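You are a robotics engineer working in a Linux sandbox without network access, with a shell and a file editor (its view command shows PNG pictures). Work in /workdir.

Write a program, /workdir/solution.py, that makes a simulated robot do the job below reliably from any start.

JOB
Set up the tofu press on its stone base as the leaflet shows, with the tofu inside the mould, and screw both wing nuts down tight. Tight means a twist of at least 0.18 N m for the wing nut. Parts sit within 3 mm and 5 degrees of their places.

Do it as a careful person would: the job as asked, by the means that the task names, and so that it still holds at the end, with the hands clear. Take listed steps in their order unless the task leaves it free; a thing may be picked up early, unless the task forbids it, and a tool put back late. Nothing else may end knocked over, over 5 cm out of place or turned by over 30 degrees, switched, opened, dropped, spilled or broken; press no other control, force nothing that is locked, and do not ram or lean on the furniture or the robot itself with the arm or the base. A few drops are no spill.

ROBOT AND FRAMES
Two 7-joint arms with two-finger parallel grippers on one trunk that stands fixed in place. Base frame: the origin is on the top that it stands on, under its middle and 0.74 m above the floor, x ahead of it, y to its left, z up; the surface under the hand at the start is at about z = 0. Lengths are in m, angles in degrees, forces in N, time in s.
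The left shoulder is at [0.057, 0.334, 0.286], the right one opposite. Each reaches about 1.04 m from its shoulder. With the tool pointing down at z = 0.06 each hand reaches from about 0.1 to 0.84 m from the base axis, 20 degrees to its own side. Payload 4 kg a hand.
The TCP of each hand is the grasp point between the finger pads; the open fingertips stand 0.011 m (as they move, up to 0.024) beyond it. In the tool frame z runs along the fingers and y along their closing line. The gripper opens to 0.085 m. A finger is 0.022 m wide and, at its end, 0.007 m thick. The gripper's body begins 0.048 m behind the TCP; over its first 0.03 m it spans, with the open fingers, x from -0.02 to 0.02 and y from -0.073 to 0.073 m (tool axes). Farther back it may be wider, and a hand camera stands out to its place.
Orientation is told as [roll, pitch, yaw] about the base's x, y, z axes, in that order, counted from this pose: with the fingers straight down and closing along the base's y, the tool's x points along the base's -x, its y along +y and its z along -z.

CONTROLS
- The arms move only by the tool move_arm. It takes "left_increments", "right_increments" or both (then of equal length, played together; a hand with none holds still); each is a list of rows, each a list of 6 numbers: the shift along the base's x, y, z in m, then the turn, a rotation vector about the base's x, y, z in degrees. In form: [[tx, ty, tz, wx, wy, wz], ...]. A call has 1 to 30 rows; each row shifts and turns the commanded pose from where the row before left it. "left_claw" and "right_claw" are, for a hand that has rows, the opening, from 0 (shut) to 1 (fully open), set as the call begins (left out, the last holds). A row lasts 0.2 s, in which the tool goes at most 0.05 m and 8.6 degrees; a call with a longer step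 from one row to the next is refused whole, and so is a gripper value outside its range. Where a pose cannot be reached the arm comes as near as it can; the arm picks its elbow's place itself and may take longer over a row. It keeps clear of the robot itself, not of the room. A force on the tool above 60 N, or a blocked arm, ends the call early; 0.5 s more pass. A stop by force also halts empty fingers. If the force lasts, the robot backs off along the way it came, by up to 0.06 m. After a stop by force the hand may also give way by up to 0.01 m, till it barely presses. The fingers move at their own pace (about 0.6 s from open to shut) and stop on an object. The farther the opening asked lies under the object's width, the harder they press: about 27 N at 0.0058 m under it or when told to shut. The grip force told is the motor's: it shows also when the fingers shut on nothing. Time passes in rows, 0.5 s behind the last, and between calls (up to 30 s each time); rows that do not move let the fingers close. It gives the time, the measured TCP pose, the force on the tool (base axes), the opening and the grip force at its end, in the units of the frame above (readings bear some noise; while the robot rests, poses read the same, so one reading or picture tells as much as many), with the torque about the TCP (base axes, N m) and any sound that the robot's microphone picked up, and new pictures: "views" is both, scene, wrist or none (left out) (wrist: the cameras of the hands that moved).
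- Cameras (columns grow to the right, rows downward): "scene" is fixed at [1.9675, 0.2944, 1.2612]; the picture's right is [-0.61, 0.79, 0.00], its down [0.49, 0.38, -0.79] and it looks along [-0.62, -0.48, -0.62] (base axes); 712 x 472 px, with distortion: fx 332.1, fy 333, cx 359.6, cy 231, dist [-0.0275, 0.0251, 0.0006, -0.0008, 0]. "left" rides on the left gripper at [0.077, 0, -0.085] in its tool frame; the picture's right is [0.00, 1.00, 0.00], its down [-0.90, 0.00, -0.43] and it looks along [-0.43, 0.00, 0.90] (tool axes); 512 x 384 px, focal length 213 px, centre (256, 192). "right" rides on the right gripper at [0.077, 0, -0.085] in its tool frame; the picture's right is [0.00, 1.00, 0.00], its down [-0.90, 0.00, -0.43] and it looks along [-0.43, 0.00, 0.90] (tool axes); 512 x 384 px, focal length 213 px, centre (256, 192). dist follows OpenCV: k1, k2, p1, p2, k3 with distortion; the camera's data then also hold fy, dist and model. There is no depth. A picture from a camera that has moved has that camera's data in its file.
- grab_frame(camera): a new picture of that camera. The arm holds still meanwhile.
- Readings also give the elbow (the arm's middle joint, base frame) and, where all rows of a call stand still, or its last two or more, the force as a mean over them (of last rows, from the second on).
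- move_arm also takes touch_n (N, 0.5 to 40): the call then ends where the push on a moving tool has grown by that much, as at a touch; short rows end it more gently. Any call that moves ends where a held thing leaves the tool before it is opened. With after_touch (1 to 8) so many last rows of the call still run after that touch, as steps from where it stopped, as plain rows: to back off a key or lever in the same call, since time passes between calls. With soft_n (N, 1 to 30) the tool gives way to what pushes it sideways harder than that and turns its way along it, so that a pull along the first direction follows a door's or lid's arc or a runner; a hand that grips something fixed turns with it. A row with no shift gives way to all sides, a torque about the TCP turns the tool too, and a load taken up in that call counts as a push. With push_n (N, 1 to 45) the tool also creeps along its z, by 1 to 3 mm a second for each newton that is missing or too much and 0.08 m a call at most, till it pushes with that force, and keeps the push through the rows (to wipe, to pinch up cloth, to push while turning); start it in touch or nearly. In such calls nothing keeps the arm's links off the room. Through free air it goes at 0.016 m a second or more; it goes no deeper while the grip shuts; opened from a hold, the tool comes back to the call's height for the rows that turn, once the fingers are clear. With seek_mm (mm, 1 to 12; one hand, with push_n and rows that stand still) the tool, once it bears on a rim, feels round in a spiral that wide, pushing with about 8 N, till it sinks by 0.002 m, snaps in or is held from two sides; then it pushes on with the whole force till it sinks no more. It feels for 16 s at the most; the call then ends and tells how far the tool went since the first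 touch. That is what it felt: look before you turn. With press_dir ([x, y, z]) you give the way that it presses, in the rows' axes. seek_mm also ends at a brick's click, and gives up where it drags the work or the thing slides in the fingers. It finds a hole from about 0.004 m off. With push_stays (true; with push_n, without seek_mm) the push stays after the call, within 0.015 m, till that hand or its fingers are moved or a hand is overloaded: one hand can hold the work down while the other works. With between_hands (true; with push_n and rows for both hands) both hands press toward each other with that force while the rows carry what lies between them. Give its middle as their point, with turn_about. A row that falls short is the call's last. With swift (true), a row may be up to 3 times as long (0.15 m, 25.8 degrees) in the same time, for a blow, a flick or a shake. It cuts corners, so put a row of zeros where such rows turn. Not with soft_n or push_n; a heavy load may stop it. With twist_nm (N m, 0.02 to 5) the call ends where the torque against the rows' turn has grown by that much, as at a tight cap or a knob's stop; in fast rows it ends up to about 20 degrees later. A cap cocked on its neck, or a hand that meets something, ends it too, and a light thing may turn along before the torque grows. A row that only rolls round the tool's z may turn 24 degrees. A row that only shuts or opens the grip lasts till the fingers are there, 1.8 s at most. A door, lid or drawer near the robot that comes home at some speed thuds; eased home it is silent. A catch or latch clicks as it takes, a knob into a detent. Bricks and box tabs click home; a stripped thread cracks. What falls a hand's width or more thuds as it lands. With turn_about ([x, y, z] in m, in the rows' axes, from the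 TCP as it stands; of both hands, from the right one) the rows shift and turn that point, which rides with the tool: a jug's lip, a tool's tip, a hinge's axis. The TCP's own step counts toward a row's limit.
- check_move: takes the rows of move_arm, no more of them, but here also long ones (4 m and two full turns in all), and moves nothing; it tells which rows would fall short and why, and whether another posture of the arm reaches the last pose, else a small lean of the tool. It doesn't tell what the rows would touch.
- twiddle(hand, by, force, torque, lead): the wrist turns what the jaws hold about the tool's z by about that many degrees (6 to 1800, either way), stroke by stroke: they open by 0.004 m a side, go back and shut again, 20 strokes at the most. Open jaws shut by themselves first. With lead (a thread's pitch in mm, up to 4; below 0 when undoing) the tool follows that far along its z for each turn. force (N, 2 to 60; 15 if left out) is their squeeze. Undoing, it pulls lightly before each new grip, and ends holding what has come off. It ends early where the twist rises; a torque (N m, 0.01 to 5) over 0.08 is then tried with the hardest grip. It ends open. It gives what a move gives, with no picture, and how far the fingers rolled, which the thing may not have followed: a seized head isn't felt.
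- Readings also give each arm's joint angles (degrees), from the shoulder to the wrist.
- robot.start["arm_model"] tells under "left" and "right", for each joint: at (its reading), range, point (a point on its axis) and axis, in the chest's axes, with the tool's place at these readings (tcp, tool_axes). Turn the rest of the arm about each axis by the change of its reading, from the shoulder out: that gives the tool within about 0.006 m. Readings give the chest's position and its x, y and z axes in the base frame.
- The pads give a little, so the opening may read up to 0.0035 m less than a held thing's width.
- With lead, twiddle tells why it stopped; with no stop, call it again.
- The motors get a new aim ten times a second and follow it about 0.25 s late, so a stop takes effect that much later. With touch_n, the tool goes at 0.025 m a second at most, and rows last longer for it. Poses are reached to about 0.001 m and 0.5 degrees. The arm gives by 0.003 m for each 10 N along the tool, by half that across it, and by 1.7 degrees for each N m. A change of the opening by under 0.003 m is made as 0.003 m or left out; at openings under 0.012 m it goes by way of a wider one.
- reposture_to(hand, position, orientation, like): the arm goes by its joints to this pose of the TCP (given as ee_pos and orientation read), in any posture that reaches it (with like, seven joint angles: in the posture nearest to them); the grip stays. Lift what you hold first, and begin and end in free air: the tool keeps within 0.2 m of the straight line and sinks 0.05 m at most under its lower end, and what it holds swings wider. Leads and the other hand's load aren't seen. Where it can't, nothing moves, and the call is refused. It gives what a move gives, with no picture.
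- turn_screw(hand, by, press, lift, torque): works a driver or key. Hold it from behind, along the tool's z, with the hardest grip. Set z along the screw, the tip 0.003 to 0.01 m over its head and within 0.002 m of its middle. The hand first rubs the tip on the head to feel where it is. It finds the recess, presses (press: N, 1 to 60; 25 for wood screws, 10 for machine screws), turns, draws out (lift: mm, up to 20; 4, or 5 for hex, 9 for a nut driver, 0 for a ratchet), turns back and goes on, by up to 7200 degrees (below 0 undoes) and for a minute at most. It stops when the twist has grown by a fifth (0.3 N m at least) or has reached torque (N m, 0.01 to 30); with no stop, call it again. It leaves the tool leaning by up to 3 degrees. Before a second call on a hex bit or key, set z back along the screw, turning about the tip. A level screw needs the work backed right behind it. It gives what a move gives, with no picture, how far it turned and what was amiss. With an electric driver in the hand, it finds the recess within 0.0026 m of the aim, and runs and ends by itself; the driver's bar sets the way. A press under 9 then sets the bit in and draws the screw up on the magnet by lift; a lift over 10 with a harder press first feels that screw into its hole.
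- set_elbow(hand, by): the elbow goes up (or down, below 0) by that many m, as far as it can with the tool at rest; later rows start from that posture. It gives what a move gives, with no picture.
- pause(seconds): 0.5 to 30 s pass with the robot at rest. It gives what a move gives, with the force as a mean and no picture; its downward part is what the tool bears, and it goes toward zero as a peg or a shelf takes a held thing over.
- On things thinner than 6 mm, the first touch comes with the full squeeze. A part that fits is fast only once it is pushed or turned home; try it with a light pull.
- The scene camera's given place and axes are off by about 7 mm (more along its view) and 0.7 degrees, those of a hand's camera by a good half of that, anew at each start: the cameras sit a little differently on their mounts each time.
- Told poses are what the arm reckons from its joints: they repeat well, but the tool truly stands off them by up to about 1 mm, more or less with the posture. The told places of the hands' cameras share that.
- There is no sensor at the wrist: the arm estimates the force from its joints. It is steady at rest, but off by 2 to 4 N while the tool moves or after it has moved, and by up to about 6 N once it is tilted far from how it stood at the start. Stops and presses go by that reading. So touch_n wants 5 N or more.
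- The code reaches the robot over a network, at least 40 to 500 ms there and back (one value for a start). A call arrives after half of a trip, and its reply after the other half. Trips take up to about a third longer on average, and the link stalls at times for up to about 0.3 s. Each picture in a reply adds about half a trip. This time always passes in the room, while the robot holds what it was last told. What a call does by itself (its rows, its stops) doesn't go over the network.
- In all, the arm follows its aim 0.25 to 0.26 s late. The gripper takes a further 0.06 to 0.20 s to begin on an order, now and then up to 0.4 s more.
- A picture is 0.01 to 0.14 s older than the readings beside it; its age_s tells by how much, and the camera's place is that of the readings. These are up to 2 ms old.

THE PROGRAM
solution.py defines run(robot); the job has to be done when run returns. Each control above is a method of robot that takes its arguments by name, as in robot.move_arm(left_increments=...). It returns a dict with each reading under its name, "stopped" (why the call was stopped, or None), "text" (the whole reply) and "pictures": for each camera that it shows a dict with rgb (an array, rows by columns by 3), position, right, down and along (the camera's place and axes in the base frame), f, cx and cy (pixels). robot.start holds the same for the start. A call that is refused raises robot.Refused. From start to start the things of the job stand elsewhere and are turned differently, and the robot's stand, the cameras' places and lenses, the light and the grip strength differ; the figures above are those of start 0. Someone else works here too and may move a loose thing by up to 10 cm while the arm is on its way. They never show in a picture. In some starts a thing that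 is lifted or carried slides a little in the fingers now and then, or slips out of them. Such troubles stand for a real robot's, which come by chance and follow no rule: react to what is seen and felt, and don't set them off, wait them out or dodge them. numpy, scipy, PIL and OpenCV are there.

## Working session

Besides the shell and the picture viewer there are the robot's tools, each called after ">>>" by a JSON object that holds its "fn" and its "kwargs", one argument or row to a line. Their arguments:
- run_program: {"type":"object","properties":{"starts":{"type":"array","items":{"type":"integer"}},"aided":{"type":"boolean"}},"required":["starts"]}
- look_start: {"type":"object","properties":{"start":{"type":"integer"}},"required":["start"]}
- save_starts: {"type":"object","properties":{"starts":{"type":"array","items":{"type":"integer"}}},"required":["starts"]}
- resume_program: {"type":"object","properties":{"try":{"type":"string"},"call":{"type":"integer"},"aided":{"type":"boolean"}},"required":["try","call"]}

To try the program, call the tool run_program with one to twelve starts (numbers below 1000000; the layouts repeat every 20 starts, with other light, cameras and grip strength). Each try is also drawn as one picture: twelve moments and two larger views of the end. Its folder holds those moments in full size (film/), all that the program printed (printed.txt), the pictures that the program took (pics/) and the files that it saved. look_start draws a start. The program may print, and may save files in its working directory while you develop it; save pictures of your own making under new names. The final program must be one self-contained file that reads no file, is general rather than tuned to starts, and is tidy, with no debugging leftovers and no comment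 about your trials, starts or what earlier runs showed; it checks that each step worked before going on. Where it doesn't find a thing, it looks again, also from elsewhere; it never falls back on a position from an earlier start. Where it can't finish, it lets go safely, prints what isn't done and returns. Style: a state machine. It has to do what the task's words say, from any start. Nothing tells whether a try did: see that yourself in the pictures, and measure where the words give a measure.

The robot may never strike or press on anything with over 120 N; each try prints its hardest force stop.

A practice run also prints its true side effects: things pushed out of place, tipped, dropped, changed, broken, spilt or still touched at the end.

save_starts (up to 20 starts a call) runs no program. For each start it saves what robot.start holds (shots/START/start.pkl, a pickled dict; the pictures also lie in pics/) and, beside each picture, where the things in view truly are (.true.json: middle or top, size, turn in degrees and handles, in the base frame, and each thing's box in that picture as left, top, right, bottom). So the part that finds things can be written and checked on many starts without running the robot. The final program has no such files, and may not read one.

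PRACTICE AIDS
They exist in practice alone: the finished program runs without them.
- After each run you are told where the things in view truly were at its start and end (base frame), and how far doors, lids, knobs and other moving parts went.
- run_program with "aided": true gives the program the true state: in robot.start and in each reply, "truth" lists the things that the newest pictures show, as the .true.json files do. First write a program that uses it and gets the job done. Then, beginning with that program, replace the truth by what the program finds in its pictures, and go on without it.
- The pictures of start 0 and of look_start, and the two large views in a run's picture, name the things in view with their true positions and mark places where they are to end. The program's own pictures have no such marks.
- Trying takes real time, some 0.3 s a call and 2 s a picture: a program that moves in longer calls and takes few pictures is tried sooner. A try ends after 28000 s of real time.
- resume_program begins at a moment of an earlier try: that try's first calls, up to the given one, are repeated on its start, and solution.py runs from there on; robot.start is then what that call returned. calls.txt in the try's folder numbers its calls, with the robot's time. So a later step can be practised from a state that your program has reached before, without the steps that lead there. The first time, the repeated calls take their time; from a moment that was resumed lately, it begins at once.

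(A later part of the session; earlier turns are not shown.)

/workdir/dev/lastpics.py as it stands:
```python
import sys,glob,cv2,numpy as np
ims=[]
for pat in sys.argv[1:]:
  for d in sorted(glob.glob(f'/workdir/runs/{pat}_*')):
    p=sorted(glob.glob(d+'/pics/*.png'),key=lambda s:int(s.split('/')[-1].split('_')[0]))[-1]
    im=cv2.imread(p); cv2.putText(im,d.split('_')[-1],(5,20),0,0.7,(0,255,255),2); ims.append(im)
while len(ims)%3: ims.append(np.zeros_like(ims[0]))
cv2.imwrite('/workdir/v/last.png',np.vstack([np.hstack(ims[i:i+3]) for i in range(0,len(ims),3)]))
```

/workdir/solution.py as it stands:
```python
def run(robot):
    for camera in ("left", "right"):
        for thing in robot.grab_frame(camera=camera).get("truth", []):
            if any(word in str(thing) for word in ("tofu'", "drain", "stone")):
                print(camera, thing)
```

>>> {"fn": "resume_program", "kwargs": {
  "try": "runs/083_start347",
  "call": 403,
  "aided": true
}}

```text
start 347: the program ran to its end; ended at 579 s after 2 calls; force stops 0; side effects: none; picture: runs/084_start347/film.png
truly, at the start (base frame, m): stone press base middle [0.515, 0.017, 0.076], turned -36.0 degrees; drain board middle [0.618, -0.279, 0.019], turned 94.0 degrees; block of tofu middle [0.509, -0.336, 0.023], turned 94.0 degrees; pressing board middle [0.428, -0.342, 0.024], turned 94.0 degrees; round pressure block middle [0.515, -0.207, 0.023], turned 121.0 degrees; press crossbar middle [0.525, 0.4, 0.02], turned -180.0 degrees; long mould board middle [0.54, 0.28, 0.035], turned 90.0 degrees; short mould board middle [0.64, 0.28, 0.035], turned 90.0 degrees; long mould board middle [0.49, 0.28, 0.035], turned 90.0 degrees; short mould board middle [0.59, 0.28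, 0.035], turned 90.0 degrees; wing nut middle [0.39, -0.189, 0.014], turned 100.0 degrees; wing nut middle [0.436, 0.211, 0.014], turned -141.0 degrees; mould board tray middle [0.525, 0.315, 0.009], turned 90.0 degrees; tofu press leaflet middle [0.248, -0.018, 0.133], turned 91.0 degrees; tofu tray middle [0.538, -0.284, 0.007], turned 94.0 degrees; patchwork cloth middle [0.321, 0.583, 0.024], its own corners [[0.318, 0.595, 0.006], [0.35, 0.699, 0.006], [0.291, 0.546, 0.031], [0.352, 0.53, 0.014]], 15% lying open
truly, at the end (base frame, m): stone press base middle [0.515, 0.017, 0.076], turned -36.0 degrees; drain board middle [0.515, 0.017, 0.036], turned 144.0 degrees; block of tofu middle [0.514, 0.016, 0.056], turned 144.0 degrees; pressing board middle [0.429, -0.342, 0.024], turned 94.0 degrees; round pressure block middle [0.515, -0.207, 0.023], turned 121.0 degrees; press crossbar middle [0.525, 0.4, 0.02], turned -180.0 degrees; long mould board middle [0.54, 0.28, 0.035], turned 90.0 degrees; short mould board middle [0.64, 0.28, 0.035], turned 90.0 degrees; long mould board middle [0.49, 0.28, 0.035], turned 90.0 degrees; short mould board middle [0.59, 0.28, 0.035], turned 90.0 degrees; wing nut middle [0.436, 0.211, 0.014], turned -141.0 degrees; tofu press leaflet middle [0.248, -0.018, 0.133], turned 91.0 degrees; mould board tray middle [0.525, 0.315, 0.009], turned 90.0 degrees; tofu tray middle [0.538, -0.284, 0.007], turned 94.0 degrees
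left {'name': 'stone press base', 'centre': [0.515, 0.017, 0.076], 'size': [0.25, 0.15, 0.153], 'yaw': -36.0, 'tilt': 0, 'foot_top_z': [0.0, 0.153]}
left {'name': 'drain board', 'centre': [0.515, 0.017, 0.036], 'size': [0.168, 0.112, 0.028], 'yaw': 144.0, 'tilt': 0, 'foot_top_z': [0.022, 0.05]}
left {'name': 'block of tofu', 'centre': [0.514, 0.016, 0.056], 'size': [0.094, 0.052, 0.036], 'yaw': 144.0, 'tilt': 0, 'foot_top_z': [0.038, 0.074]}
right {'name': 'stone press base', 'centre': [0.515, 0.017, 0.076], 'size': [0.25, 0.15, 0.153], 'yaw': -36.0, 'tilt': 0, 'foot_top_z': [0.0, 0.153]}
right {'name': 'drain board', 'centre': [0.515, 0.017, 0.036], 'size': [0.168, 0.112, 0.028], 'yaw': 144.0, 'tilt': 0, 'foot_top_z': [0.022, 0.05]}
right {'name': 'block of tofu', 'centre': [0.514, 0.016, 0.056], 'size': [0.094, 0.052, 0.036], 'yaw': 144.0, 'tilt': 0, 'foot_top_z': [0.038, 0.074]}
```

>>> {"fn": "resume_program", "kwargs": {
  "try": "runs/083_start347",
  "call": 153,
  "aided": true
}}

```text
start 347: the program ran to its end; ended at 233 s after 2 calls; force stops 0; side effects: none; picture: runs/085_start347/film.png
truly, at the start (base frame, m): stone press base middle [0.515, 0.017, 0.076], turned -36.0 degrees; drain board middle [0.618, -0.279, 0.019], turned 94.0 degrees; block of tofu middle [0.509, -0.336, 0.023], turned 94.0 degrees; pressing board middle [0.428, -0.342, 0.024], turned 94.0 degrees; round pressure block middle [0.515, -0.207, 0.023], turned 121.0 degrees; press crossbar middle [0.525, 0.4, 0.02], turned -180.0 degrees; long mould board middle [0.54, 0.28, 0.035], turned 90.0 degrees; short mould board middle [0.64, 0.28, 0.035], turned 90.0 degrees; long mould board middle [0.49, 0.28, 0.035], turned 90.0 degrees; short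 mould board middle [0.59, 0.28, 0.035], turned 90.0 degrees; wing nut middle [0.39, -0.189, 0.014], turned 100.0 degrees; wing nut middle [0.436, 0.211, 0.014], turned -141.0 degrees; mould board tray middle [0.525, 0.315, 0.009], turned 90.0 degrees; tofu press leaflet middle [0.248, -0.018, 0.133], turned 91.0 degrees; tofu tray middle [0.538, -0.284, 0.007], turned 94.0 degrees; patchwork cloth middle [0.321, 0.583, 0.024], its own corners [[0.318, 0.595, 0.006], [0.35, 0.699, 0.006], [0.291, 0.546, 0.031], [0.352, 0.53, 0.014]], 15% lying open
truly, at the end (base frame, m): stone press base middle [0.515, 0.017, 0.076], turned -36.0 degrees; drain board middle [0.515, 0.017, 0.036], turned 144.0 degrees; block of tofu middle [0.516, 0.019, 0.056], turned 144.0 degrees; pressing board middle [0.429, -0.342, 0.024], turned 94.0 degrees; round pressure block middle [0.515, -0.207, 0.023], turned 121.0 degrees; press crossbar middle [0.525, 0.4, 0.02], turned -180.0 degrees; long mould board middle [0.54, 0.28, 0.035], turned 90.0 degrees; short mould board middle [0.64, 0.28, 0.035], turned 90.0 degrees; long mould board middle [0.49, 0.28, 0.035], turned 90.0 degrees; short mould board middle [0.59, 0.28, 0.035], turned 90.0 degrees; wing nut middle [0.39, -0.189, 0.014], turned 100.0 degrees; wing nut middle [0.436, 0.211, 0.014], turned -141.0 degrees; tofu press leaflet middle [0.248, -0.018, 0.133], turned 91.0 degrees; patchwork cloth middle [0.321, 0.583, 0.024], its own corners [[0.318, 0.595, 0.006], [0.35, 0.699, 0.006], [0.291, 0.546, 0.031], [0.352, 0.53, 0.014]], 15% lying open; mould board tray middle [0.525, 0.315, 0.009], turned 90.0 degrees; flat bamboo basket middle [0.345, 0.595, 0.018], turned 90.0 degrees
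left {'name': 'stone press base', 'centre': [0.515, 0.017, 0.076], 'size': [0.25, 0.15, 0.153], 'yaw': -36.0, 'tilt': 0, 'foot_top_z': [0.0, 0.153]}
left {'name': 'drain board', 'centre': [0.515, 0.017, 0.036], 'size': [0.168, 0.112, 0.028], 'yaw': 144.0, 'tilt': 0, 'foot_top_z': [0.022, 0.05]}
left {'name': 'block of tofu', 'centre': [0.516, 0.019, 0.056], 'size': [0.094, 0.052, 0.036], 'yaw': 144.0, 'tilt': 0, 'foot_top_z': [0.038, 0.074]}
right {'name': 'stone press base', 'centre': [0.515, 0.017, 0.076], 'size': [0.25, 0.15, 0.153], 'yaw': -36.0, 'tilt': 0, 'foot_top_z': [0.0, 0.153]}
right {'name': 'drain board', 'centre': [0.515, 0.017, 0.036], 'size': [0.168, 0.112, 0.028], 'yaw': 144.0, 'tilt': 0, 'foot_top_z': [0.022, 0.05]}
right {'name': 'block of tofu', 'centre': [0.516, 0.019, 0.056], 'size': [0.094, 0.052, 0.036], 'yaw': 144.0, 'tilt': 0, 'foot_top_z': [0.038, 0.074]}
```

```bash
cd /workdir && cp dev/solution_v14_clean.py solution.py
```

```text
(no output)
```

```bash
cd /workdir && cmp solution.py dev/solution_v14_clean.py && sed -n 1,40p solution.py; echo ......; grep -n "#" solution.py | head -60; echo ......; grep -n -i "start [0-9]\|trial\|earlier run\|practice\|debug\|aided\|/workdir\|imwrite\|\.load(" solution.py; grep -n "print(" solution.py
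```

```text
from collections import namedtuple
from contextlib import suppress
from copy import copy
from functools import cache
from itertools import chain, islice, permutations, product

import cv2
import numpy as np
from scipy.ndimage import maximum_filter
from scipy.spatial import ConvexHull, cKDTree
from scipy.spatial.transform import Rotation

MM = 0.001
X, Y, Z = np.eye(3)


# ---------------------------------------------------------------- rigid poses

def pose(position=(0, 0, 0), rotation=None):
    T = np.eye(4)
    T[:3, 3] = position
    if rotation is not None:
        T[:3, :3] = rotation
    return T


def turn(axis, degrees):
    return Rotation.from_rotvec(np.asarray(axis, float) * degrees, degrees=True).as_matrix()


def flat_pose(x, y, z, yaw=0.0):
    return pose((x, y, z), turn(Z, yaw))


def inverse(T):
    return np.linalg.inv(T)


def apply(T, points):
    return np.asarray(points, float) @ T[:3, :3].T + T[:3, 3]
......
17:# ---------------------------------------------------------------- rigid poses
74:# ---------------------------------------------------------------- solid models (sizes in mm)
188:# ---------------------------------------------------------------- the things of the job
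189:# Each model has its origin under its middle, x along its length and z up as it is used.
291:# ---------------------------------------------------------------- the hand, in its tool frame
322:# ---------------------------------------------------------------- pictures and the edges in them
472:# ---------------------------------------------------------------- fitting models to edges
474:# How far (mm, degrees) a view may stand off its told pose in a fit. A rigid view stays as it is.
539:# ---------------------------------------------------------------- searching pictures for a thing
714:# ---------------------------------------------------------------- the arms
748:    # The squeeze (N) that is enough to carry the tofu.
901:# ---------------------------------------------------------------- what is known of the table
912:# By how much a part may have rolled over in a fall, which may land on an end, and which are the same upside down.
918:# The evidence above which a close picture counts as showing a thing.
1143:# ---------------------------------------------------------------- how each part is gripped and where it goes
1148:# gates: the heights above its seat at which a part enters a close fit; play: its sideways room there (mm).
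1154:# hand: the hand's pose in the part's frame; width: between the pads (mm); opening: with which they come and go;
1155:# stop: how far above its seat the part is let go, where the fingers reach below it.
1158:# Fingers this far apart (mm) meet a nut's wings this many degrees short of their line; a stroke's end for the wrist.
1160:# A nut counts as tight at this twist (N m), far above what is asked, with its wings prying at the fingers so hard (N).
1301:# ---------------------------------------------------------------- choosing grips and ways
1306:# The fingers point down at least this much when they take a part up or set it down.
1576:# ---------------------------------------------------------------- the job, as a state machine
1632:    # ------------------------------------------------------------ states: finding things
1740:    # ------------------------------------------------------------ states: fitting a part
2038:    # ------------------------------------------------------------ states: trouble, and the end
......
671:        trial = Thing(part.kind, shifted(part.pose, shift), part.shape)
672:        fit([view], [Body([trial], 1.5, 2)], others, (4, 3, 3, 2), RIGID)
673:        shares.append(support([view], trial, others))
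1604:                print(f"{self.todo[0]}: {trouble}")
2096:        print(f"Not done: {', '.join(self.todo)}." if self.todo else "The press is set up and both nuts are tight.")
```

>>> {"fn": "run_program", "kwargs": {
  "starts": [348,349,350,351,352,353]
}}

```text
start 348: the program ran to its end; ended at 1726 s after 992 calls; force stops 0; side effects: none; picture: runs/086_start348/film.png
truly, at the start (base frame, m): stone press base middle [0.523, -0.082, 0.076], turned -176.0 degrees; drain board middle [0.617, -0.351, 0.019], turned 88.0 degrees; block of tofu middle [0.503, -0.397, 0.023], turned 88.0 degrees; pressing board middle [0.422, -0.393, 0.024], turned 88.0 degrees; round pressure block middle [0.513, -0.252, 0.023], turned -131.0 degrees; press crossbar middle [0.525, 0.3, 0.02], turned -180.0 degrees; long mould board middle [0.54, 0.18, 0.035], turned 90.0 degrees; short mould board middle [0.64, 0.18, 0.035], turned 90.0 degrees; long mould board middle [0.49, 0.18, 0.035], turned 90.0 degrees; short mould board middle [0.59, 0.18, 0.035], turned 90.0 degrees; wing nut middle [0.335, -0.337, 0.009], turned -59.0 degrees; wing nut middle [0.396, 0.146, 0.014], turned 176.0 degrees; mould board tray middle [0.525, 0.215, 0.009], turned 90.0 degrees; tofu press leaflet middle [0.24, -0.072, 0.133], turned 89.0 degrees; tofu tray middle [0.537, -0.348, 0.007], turned 88.0 degrees
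truly, at the end (base frame, m): stone press base middle [0.523, -0.083, 0.076], turned -176.0 degrees; drain board middle [0.523, -0.083, 0.036], turned 3.0 degrees; pressing board middle [0.523, -0.083, 0.092], turned 4.0 degrees; round pressure block middle [0.523, -0.083, 0.102], turned -118.0 degrees; press crossbar middle [0.523, -0.083, 0.127], turned -177.0 degrees; long mould board middle [0.521, -0.05, 0.06], turned -176.0 degrees; short mould board middle [0.469, -0.087, 0.06], turned 94.0 degrees; long mould board middle [0.526, -0.117, 0.06], turned -176.0 degrees; short mould board middle [0.578, -0.08, 0.06], turned 94.0 degrees; wing nut middle [0.419, -0.089, 0.146], turned 87.0 degrees; wing nut middle [0.627, -0.076, 0.146], turned 128.0 degrees; patchwork cloth middle [0.32, 0.483, 0.024], its own corners [[0.317, 0.495, 0.006], [0.35, 0.599, 0.006], [0.291, 0.447, 0.031], [0.352, 0.43, 0.014]], 15% lying open; flat bamboo basket middle [0.345, 0.495, 0.018], turned 90.0 degrees; tofu tray middle [0.537, -0.348, 0.007], turned 88.0 degrees; mould board tray middle [0.525, 0.215, 0.009], turned 90.0 degrees
The press is set up and both nuts are tight.

start 349: the program ran to its end; ended at 2181 s after 1000 calls; force stops 0; side effects: none; picture: runs/086_start349/film.png
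truly, at the start (base frame, m): stone press base middle [0.522, 0.015, 0.076], turned -62.0 degrees; drain board middle [0.574, -0.282, 0.019], turned 91.0 degrees; block of tofu middle [0.463, -0.334, 0.023], turned 91.0 degrees; pressing board middle [0.376, -0.216, 0.024], turned -92.0 degrees; round pressure block middle [0.477, -0.214, 0.023], turned -2.0 degrees; press crossbar middle [0.45, 0.406, 0.02], turned -180.0 degrees; long mould board middle [0.49, 0.28, 0.035], turned 90.0 degrees; short mould board middle [0.59, 0.28, 0.035], turned 90.0 degrees; long mould board middle [0.44, 0.28, 0.035], turned 90.0 degrees; short mould board middle [0.54, 0.28, 0.035], turned 90.0 degrees; wing nut middle [0.272, -0.292, 0.009], turned 71.0 degrees; wing nut middle [0.34, 0.326, 0.014], turned 10.0 degrees; mould board tray middle [0.475, 0.315, 0.009], turned 90.0 degrees; tofu tray middle [0.494, -0.284, 0.007], turned 91.0 degrees; tofu press leaflet middle [0.189, 0.014, 0.133], turned 88.0 degrees; patchwork cloth middle [0.27, 0.583, 0.024], its own corners [[0.267, 0.595, 0.006], [0.3, 0.699, 0.006], [0.241, 0.546, 0.031], [0.302, 0.53, 0.014]], 15% lying open
truly, at the end (base frame, m): stone press base middle [0.522, 0.015, 0.076], turned -62.0 degrees; drain board middle [0.522, 0.015, 0.036], turned 118.0 degrees; pressing board middle [0.522, 0.015, 0.093], turned -61.0 degrees; round pressure block middle [0.523, 0.016, 0.102], turned -4.0 degrees; press crossbar middle [0.522, 0.015, 0.127], turned 118.0 degrees; long mould board middle [0.551, 0.031, 0.06], turned 119.0 degrees; short mould board middle [0.495, 0.063, 0.06], turned 29.0 degrees; long mould board middle [0.491, -0.002, 0.06], turned 119.0 degrees; short mould board middle [0.548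, -0.034, 0.06], turned 29.0 degrees; wing nut middle [0.472, 0.107, 0.146], turned 45.0 degrees; wing nut middle [0.571, -0.076, 0.146], turned -32.0 degrees; patchwork cloth middle [0.27, 0.583, 0.024], its own corners [[0.267, 0.595, 0.006], [0.3, 0.699, 0.006], [0.241, 0.546, 0.031], [0.302, 0.53, 0.014]], 15% lying open; flat bamboo basket middle [0.295, 0.595, 0.018], turned 90.0 degrees; mould board tray middle [0.475, 0.315, 0.009], turned 90.0 degrees; tofu tray middle [0.494, -0.284, 0.007], turned 91.0 degrees
pressing board: the right hand did not reach its goal (stopped in row 9 (right hand): the held thing left the tool; the commanded pose is now the measured one)
pressing board: it is not where it was seen
The press is set up and both nuts are tight.

start 350: the program ran to its end; ended at 1930 s after 1155 calls; force stops 0; side effects: none; picture: runs/086_start350/film.png
truly, at the start (base frame, m): stone press base middle [0.536, 0.008, 0.076], turned 2.0 degrees; drain board middle [0.609, -0.268, 0.019], turned 89.0 degrees; block of tofu middle [0.496, -0.317, 0.023], turned 89.0 degrees; pressing board middle [0.415, -0.316, 0.024], turned 89.0 degrees; round pressure block middle [0.511, -0.168, 0.023], turned -144.0 degrees; press crossbar middle [0.603, 0.413, 0.02], turned -11.0 degrees; long mould board middle [0.54, 0.28, 0.035], turned 90.0 degrees; short mould board middle [0.64, 0.28, 0.035], turned 90.0 degrees; long mould board middle [0.49, 0.28, 0.035], turned 90.0 degrees; short mould board middle [0.59, 0.28, 0.035], turned 90.0 degrees; wing nut middle [0.301, -0.316, 0.009], turned 174.0 degrees; wing nut middle [0.438, 0.355, 0.014], turned 26.0 degrees; tofu press leaflet middle [0.242, 0.043, 0.133], turned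 89.0 degrees; mould board tray middle [0.525, 0.315, 0.009], turned 90.0 degrees; tofu tray middle [0.529, -0.267, 0.007], turned 89.0 degrees
truly, at the end (base frame, m): stone press base middle [0.536, 0.008, 0.076], turned 2.0 degrees; drain board middle [0.536, 0.008, 0.036], turned 2.0 degrees; pressing board middle [0.536, 0.008, 0.093], turned 2.0 degrees; round pressure block middle [0.536, 0.008, 0.102], turned -143.0 degrees; press crossbar middle [0.537, 0.008, 0.127], turned 2.0 degrees; long mould board middle [0.535, 0.042, 0.06], turned -178.0 degrees; short mould board middle [0.591, 0.009, 0.06], turned 92.0 degrees; long mould board middle [0.538, -0.026, 0.06], turned -178.0 degrees; short mould board middle [0.482, 0.006, 0.06], turned 92.0 degrees; wing nut middle [0.64, 0.012, 0.146], turned 64.0 degrees; wing nut middle [0.432, 0.004, 0.146], turned -43.0 degrees; patchwork cloth middle [0.32, 0.583, 0.024], its own corners [[0.317, 0.595, 0.006], [0.35, 0.699, 0.006], [0.291, 0.547, 0.031], [0.352, 0.53, 0.014]], 15% lying open; flat bamboo basket middle [0.345, 0.595, 0.018], turned 90.0 degrees; mould board tray middle [0.525, 0.315, 0.009], turned 90.0 degrees; tofu tray middle [0.529, -0.267, 0.007], turned 89.0 degrees
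crossbar: the fingers met something
wing nut: it is not where it was seen
wing nut: the right hand did not reach its goal (stopped in row 11 (right hand): the held thing left the tool; the commanded pose is now the measured one)
wing nut: it slipped out of the fingers
The press is set up and both nuts are tight.

start 351: the program ran to its end; ended at 2248 s after 1149 calls; force stops 0; side effects: none; picture: runs/086_start351/film.png
truly, at the start (base frame, m): stone press base middle [0.501, 0.067, 0.076], turned -145.0 degrees; drain board middle [0.584, -0.218, 0.019], turned 90.0 degrees; block of tofu middle [0.472, -0.268, 0.023], turned 90.0 degrees; pressing board middle [0.391, -0.268, 0.024], turned 90.0 degrees; round pressure block middle [0.49, -0.175, 0.023], turned 2.0 degrees; press crossbar middle [0.475, 0.45, 0.02], turned -180.0 degrees; long mould board middle [0.49, 0.33, 0.035], turned 90.0 degrees; short mould board middle [0.59, 0.33, 0.035], turned 90.0 degrees; long mould board middle [0.44, 0.33, 0.035], turned 90.0 degrees; short mould board middle [0.54, 0.33, 0.035], turned 90.0 degrees; wing nut middle [0.361, -0.146, 0.014], turned -175.0 degrees; wing nut middle [0.342, 0.308, 0.014], turned -135.0 degrees; tofu press leaflet middle [0.189, -0.041, 0.133], turned 93.0 degrees; mould board tray middle [0.475, 0.365, 0.009], turned 90.0 degrees; tofu tray middle [0.504, -0.218, 0.007], turned 90.0 degrees
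truly, at the end (base frame, m): stone press base middle [0.497, 0.071, 0.076], turned -149.0 degrees; drain board middle [0.498, 0.072, 0.036], turned 31.0 degrees; pressing board middle [0.499, 0.073, 0.093], turned 31.0 degrees; round pressure block middle [0.499, 0.072, 0.102], turned -21.0 degrees; press crossbar middle [0.498, 0.072, 0.127], turned -149.0 degrees; long mould board middle [0.515, 0.043, 0.06], turned 31.0 degrees; short mould board middle [0.545, 0.1, 0.06], turned 121.0 degrees; long mould board middle [0.48, 0.101, 0.06], turned 31.0 degrees; short mould board middle [0.451, 0.043, 0.06], turned 121.0 degrees; wing nut middle [0.587, 0.125, 0.146], turned 128.0 degrees; wing nut middle [0.408, 0.018, 0.146], turned -46.0 degrees; mould board tray middle [0.475, 0.365, 0.009], turned 90.0 degrees; patchwork cloth middle [0.27, 0.633, 0.024], its own corners [[0.267, 0.645, 0.006], [0.3, 0.749, 0.006], [0.241, 0.596, 0.031], [0.301, 0.58, 0.014]], 15% lying open; flat bamboo basket middle [0.295, 0.645, 0.018], turned 90.0 degrees; tofu tray middle [0.504, -0.218, 0.007], turned 90.0 degrees
tofu: it slipped out of the fingers
wing nut: the left hand did not reach its goal (stopped in row 6 (left hand): the held thing left the tool; the commanded pose is now the measured one)
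wing nut: the fingers push it aside
wing nut: the press is no longer where it was seen
wing nut: the left hand did not reach its goal (stopped in row 3 (left hand): the held thing left the tool; the commanded pose is now the measured one)
The press is set up and both nuts are tight.

start 352: the program ran to its end; ended at 1781 s after 1011 calls; force stops 0; side effects: none; picture: runs/086_start352/film.png
truly, at the start (base frame, m): stone press base middle [0.58, -0.03, 0.076], turned 38.0 degrees; drain board middle [0.61, -0.321, 0.019], turned 92.0 degrees; block of tofu middle [0.499, -0.374, 0.023], turned 92.0 degrees; pressing board middle [0.409, -0.346, 0.024], turned -94.0 degrees; round pressure block middle [0.493, -0.254, 0.023], turned 92.0 degrees; press crossbar middle [0.525, 0.35, 0.02], turned -180.0 degrees; long mould board middle [0.54, 0.23, 0.035], turned 90.0 degrees; short mould board middle [0.64, 0.23, 0.035], turned 90.0 degrees; long mould board middle [0.49, 0.23, 0.035], turned 90.0 degrees; short mould board middle [0.59, 0.23, 0.035], turned 90.0 degrees; wing nut middle [0.325, -0.33, 0.009], turned 67.0 degrees; wing nut middle [0.32, 0.262, 0.009], turned 139.0 degrees; tofu tray middle [0.53, -0.323, 0.007], turned 92.0 degrees; mould board tray middle [0.525, 0.265, 0.009], turned 90.0 degrees; tofu press leaflet middle [0.24, -0.03, 0.133], turned 90.0 degrees
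truly, at the end (base frame, m): stone press base middle [0.58, -0.03, 0.076], turned 38.0 degrees; drain board middle [0.58, -0.029, 0.036], turned 38.0 degrees; pressing board middle [0.581, -0.03, 0.093], turned -142.0 degrees; round pressure block middle [0.582, -0.031, 0.102], turned 76.0 degrees; press crossbar middle [0.581, -0.03, 0.127], turned -143.0 degrees; long mould board middle [0.601, -0.057, 0.06], turned 38.0 degrees; short mould board middle [0.537, -0.063, 0.06], turned 128.0 degrees; long mould board middle [0.56, -0.003, 0.06], turned 38.0 degrees; short mould board middle [0.624, 0.004, 0.06], turned 128.0 degrees; wing nut middle [0.663, 0.033, 0.146], turned 22.0 degrees; wing nut middle [0.498, -0.093, 0.146], turned 102.0 degrees; patchwork cloth middle [0.32, 0.533, 0.024], its own corners [[0.317, 0.545, 0.006], [0.35, 0.649, 0.006], [0.291, 0.497, 0.031], [0.352, 0.48, 0.014]], 15% lying open; flat bamboo basket middle [0.345, 0.545, 0.018], turned 90.0 degrees; tofu tray middle [0.53, -0.323, 0.007], turned 92.0 degrees; mould board tray middle [0.525, 0.265, 0.009], turned 90.0 degrees
short board: the left hand did not reach its goal (stopped in row 5 (left hand): the held thing left the tool; the commanded pose is now the measured one)
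The press is set up and both nuts are tight.

start 353: the program ran to its end; ended at 1619 s after 969 calls; force stops 0; side effects: none; picture: runs/086_start353/film.png
truly, at the start (base frame, m): stone press base middle [0.532, 0.034, 0.076], turned -12.0 degrees; drain board middle [0.605, -0.225, 0.019], turned 90.0 degrees; block of tofu middle [0.493, -0.275, 0.023], turned 90.0 degrees; pressing board middle [0.412, -0.275, 0.024], turned 90.0 degrees; round pressure block middle [0.49, -0.155, 0.023], turned 90.0 degrees; press crossbar middle [0.535, 0.44, 0.02], turned -1.0 degrees; long mould board middle [0.54, 0.33, 0.035], turned 90.0 degrees; short mould board middle [0.64, 0.33, 0.035], turned 90.0 degrees; long mould board middle [0.49, 0.33, 0.035], turned 90.0 degrees; short mould board middle [0.59, 0.33, 0.035], turned 90.0 degrees; wing nut middle [0.307, -0.191, 0.009], turned -88.0 degrees; wing nut middle [0.427, 0.306, 0.014], turned -169.0 degrees; tofu tray middle [0.525, -0.225, 0.007], turned 90.0 degrees; mould board tray middle [0.525, 0.365, 0.009], turned 90.0 degrees; tofu press leaflet middle [0.244, 0.069, 0.133], turned 90.0 degrees
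truly, at the end (base frame, m): stone press base middle [0.532, 0.034, 0.076], turned -13.0 degrees; drain board middle [0.532, 0.034, 0.036], turned -12.0 degrees; pressing board middle [0.533, 0.034, 0.093], turned 168.0 degrees; round pressure block middle [0.533, 0.034, 0.102], turned 85.0 degrees; press crossbar middle [0.533, 0.034, 0.127], turned -13.0 degrees; long mould board middle [0.539, 0.067, 0.06], turned 167.0 degrees; short mould board middle [0.586, 0.022, 0.06], turned 77.0 degrees; long mould board middle [0.525, 0.001, 0.06], turned 168.0 degrees; short mould board middle [0.478, 0.046, 0.06], turned 77.0 degrees; wing nut middle [0.634, 0.011, 0.146], turned -126.0 degrees; wing nut middle [0.431, 0.057, 0.146], turned 165.0 degrees; patchwork cloth middle [0.321, 0.633, 0.024], its own corners [[0.318, 0.645, 0.006], [0.35, 0.749, 0.006], [0.291, 0.596, 0.031], [0.352, 0.58, 0.014]], 15% lying open; mould board tray middle [0.525, 0.365, 0.009], turned 90.0 degrees; flat bamboo basket middle [0.345, 0.645, 0.018], turned 90.0 degrees; tofu tray middle [0.525, -0.225, 0.007], turned 90.0 degrees
The press is set up and both nuts are tight.
```

```bash
cd /workdir && cmp solution.py dev/solution_v14_clean.py && cmp solution.py runs/086_start353/solution.py && echo same; python dev/lastpics.py 086; for d in runs/*; do if [ -f $d/solution.py ] && ! grep -q "truth" $d/solution.py; then echo "$d: $(tail -n1 $d/printed.txt | cut -c1-70)"; fi; done | grep -v "set up and both"
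```

```text
same
runs/016_start0: [45] [(0.0449, 2.5, False), (0.0449, 1.8), (0.0449, 2.2)] held 101.1 f
runs/036_start6: right_orientation: [0.3, 
runs/040_start16: 54.7/0.1 51.9/0.6 46.1/1.9 46.1/1.5 46.1/1.7 60.8/0.0
runs/041_start16: 44.4/2.4 44.4/2.0 61.2/0.1; 45.6/1.3 45.6/1.5 61.6/0.1; 46.1/1.1 46.1/
runs/046_start38: 46 45.8/0.3 46.5/0.3 46.5/0.1 46.5/0.1 46.5/0.1 46.5/0.1 46.5/0.1 46.5
runs/047_start53: 46 46.4/1.6 45.2/2.5 45.2/2.3 46.4/1.8 45.2/2.4 46.8/0.9! 46.0/1.5 46.
runs/059_start119: Not done: drain board, tofu, long board, long board, short board, shor
runs/066_start303: Not done: wing nut.
runs/071_start333: ask None t 251.0 open 43.6 sq 0.8 None
runs/073_start333: after mm 48.8
runs/074_start333: after mm 51.4
runs/075_start333: after mm 51.6
runs/076_start333: after mm 51.9
```

View /workdir/v/last.png

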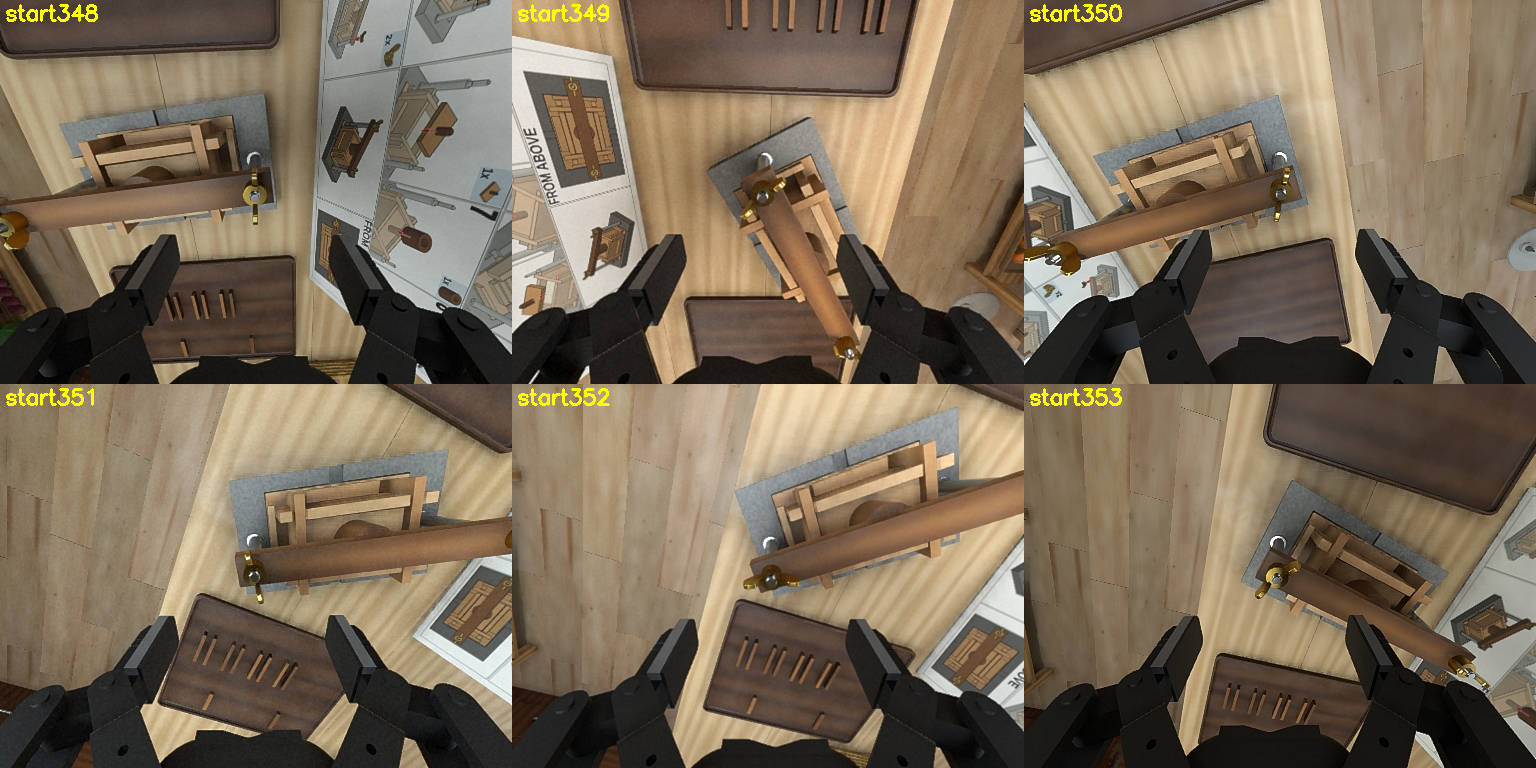

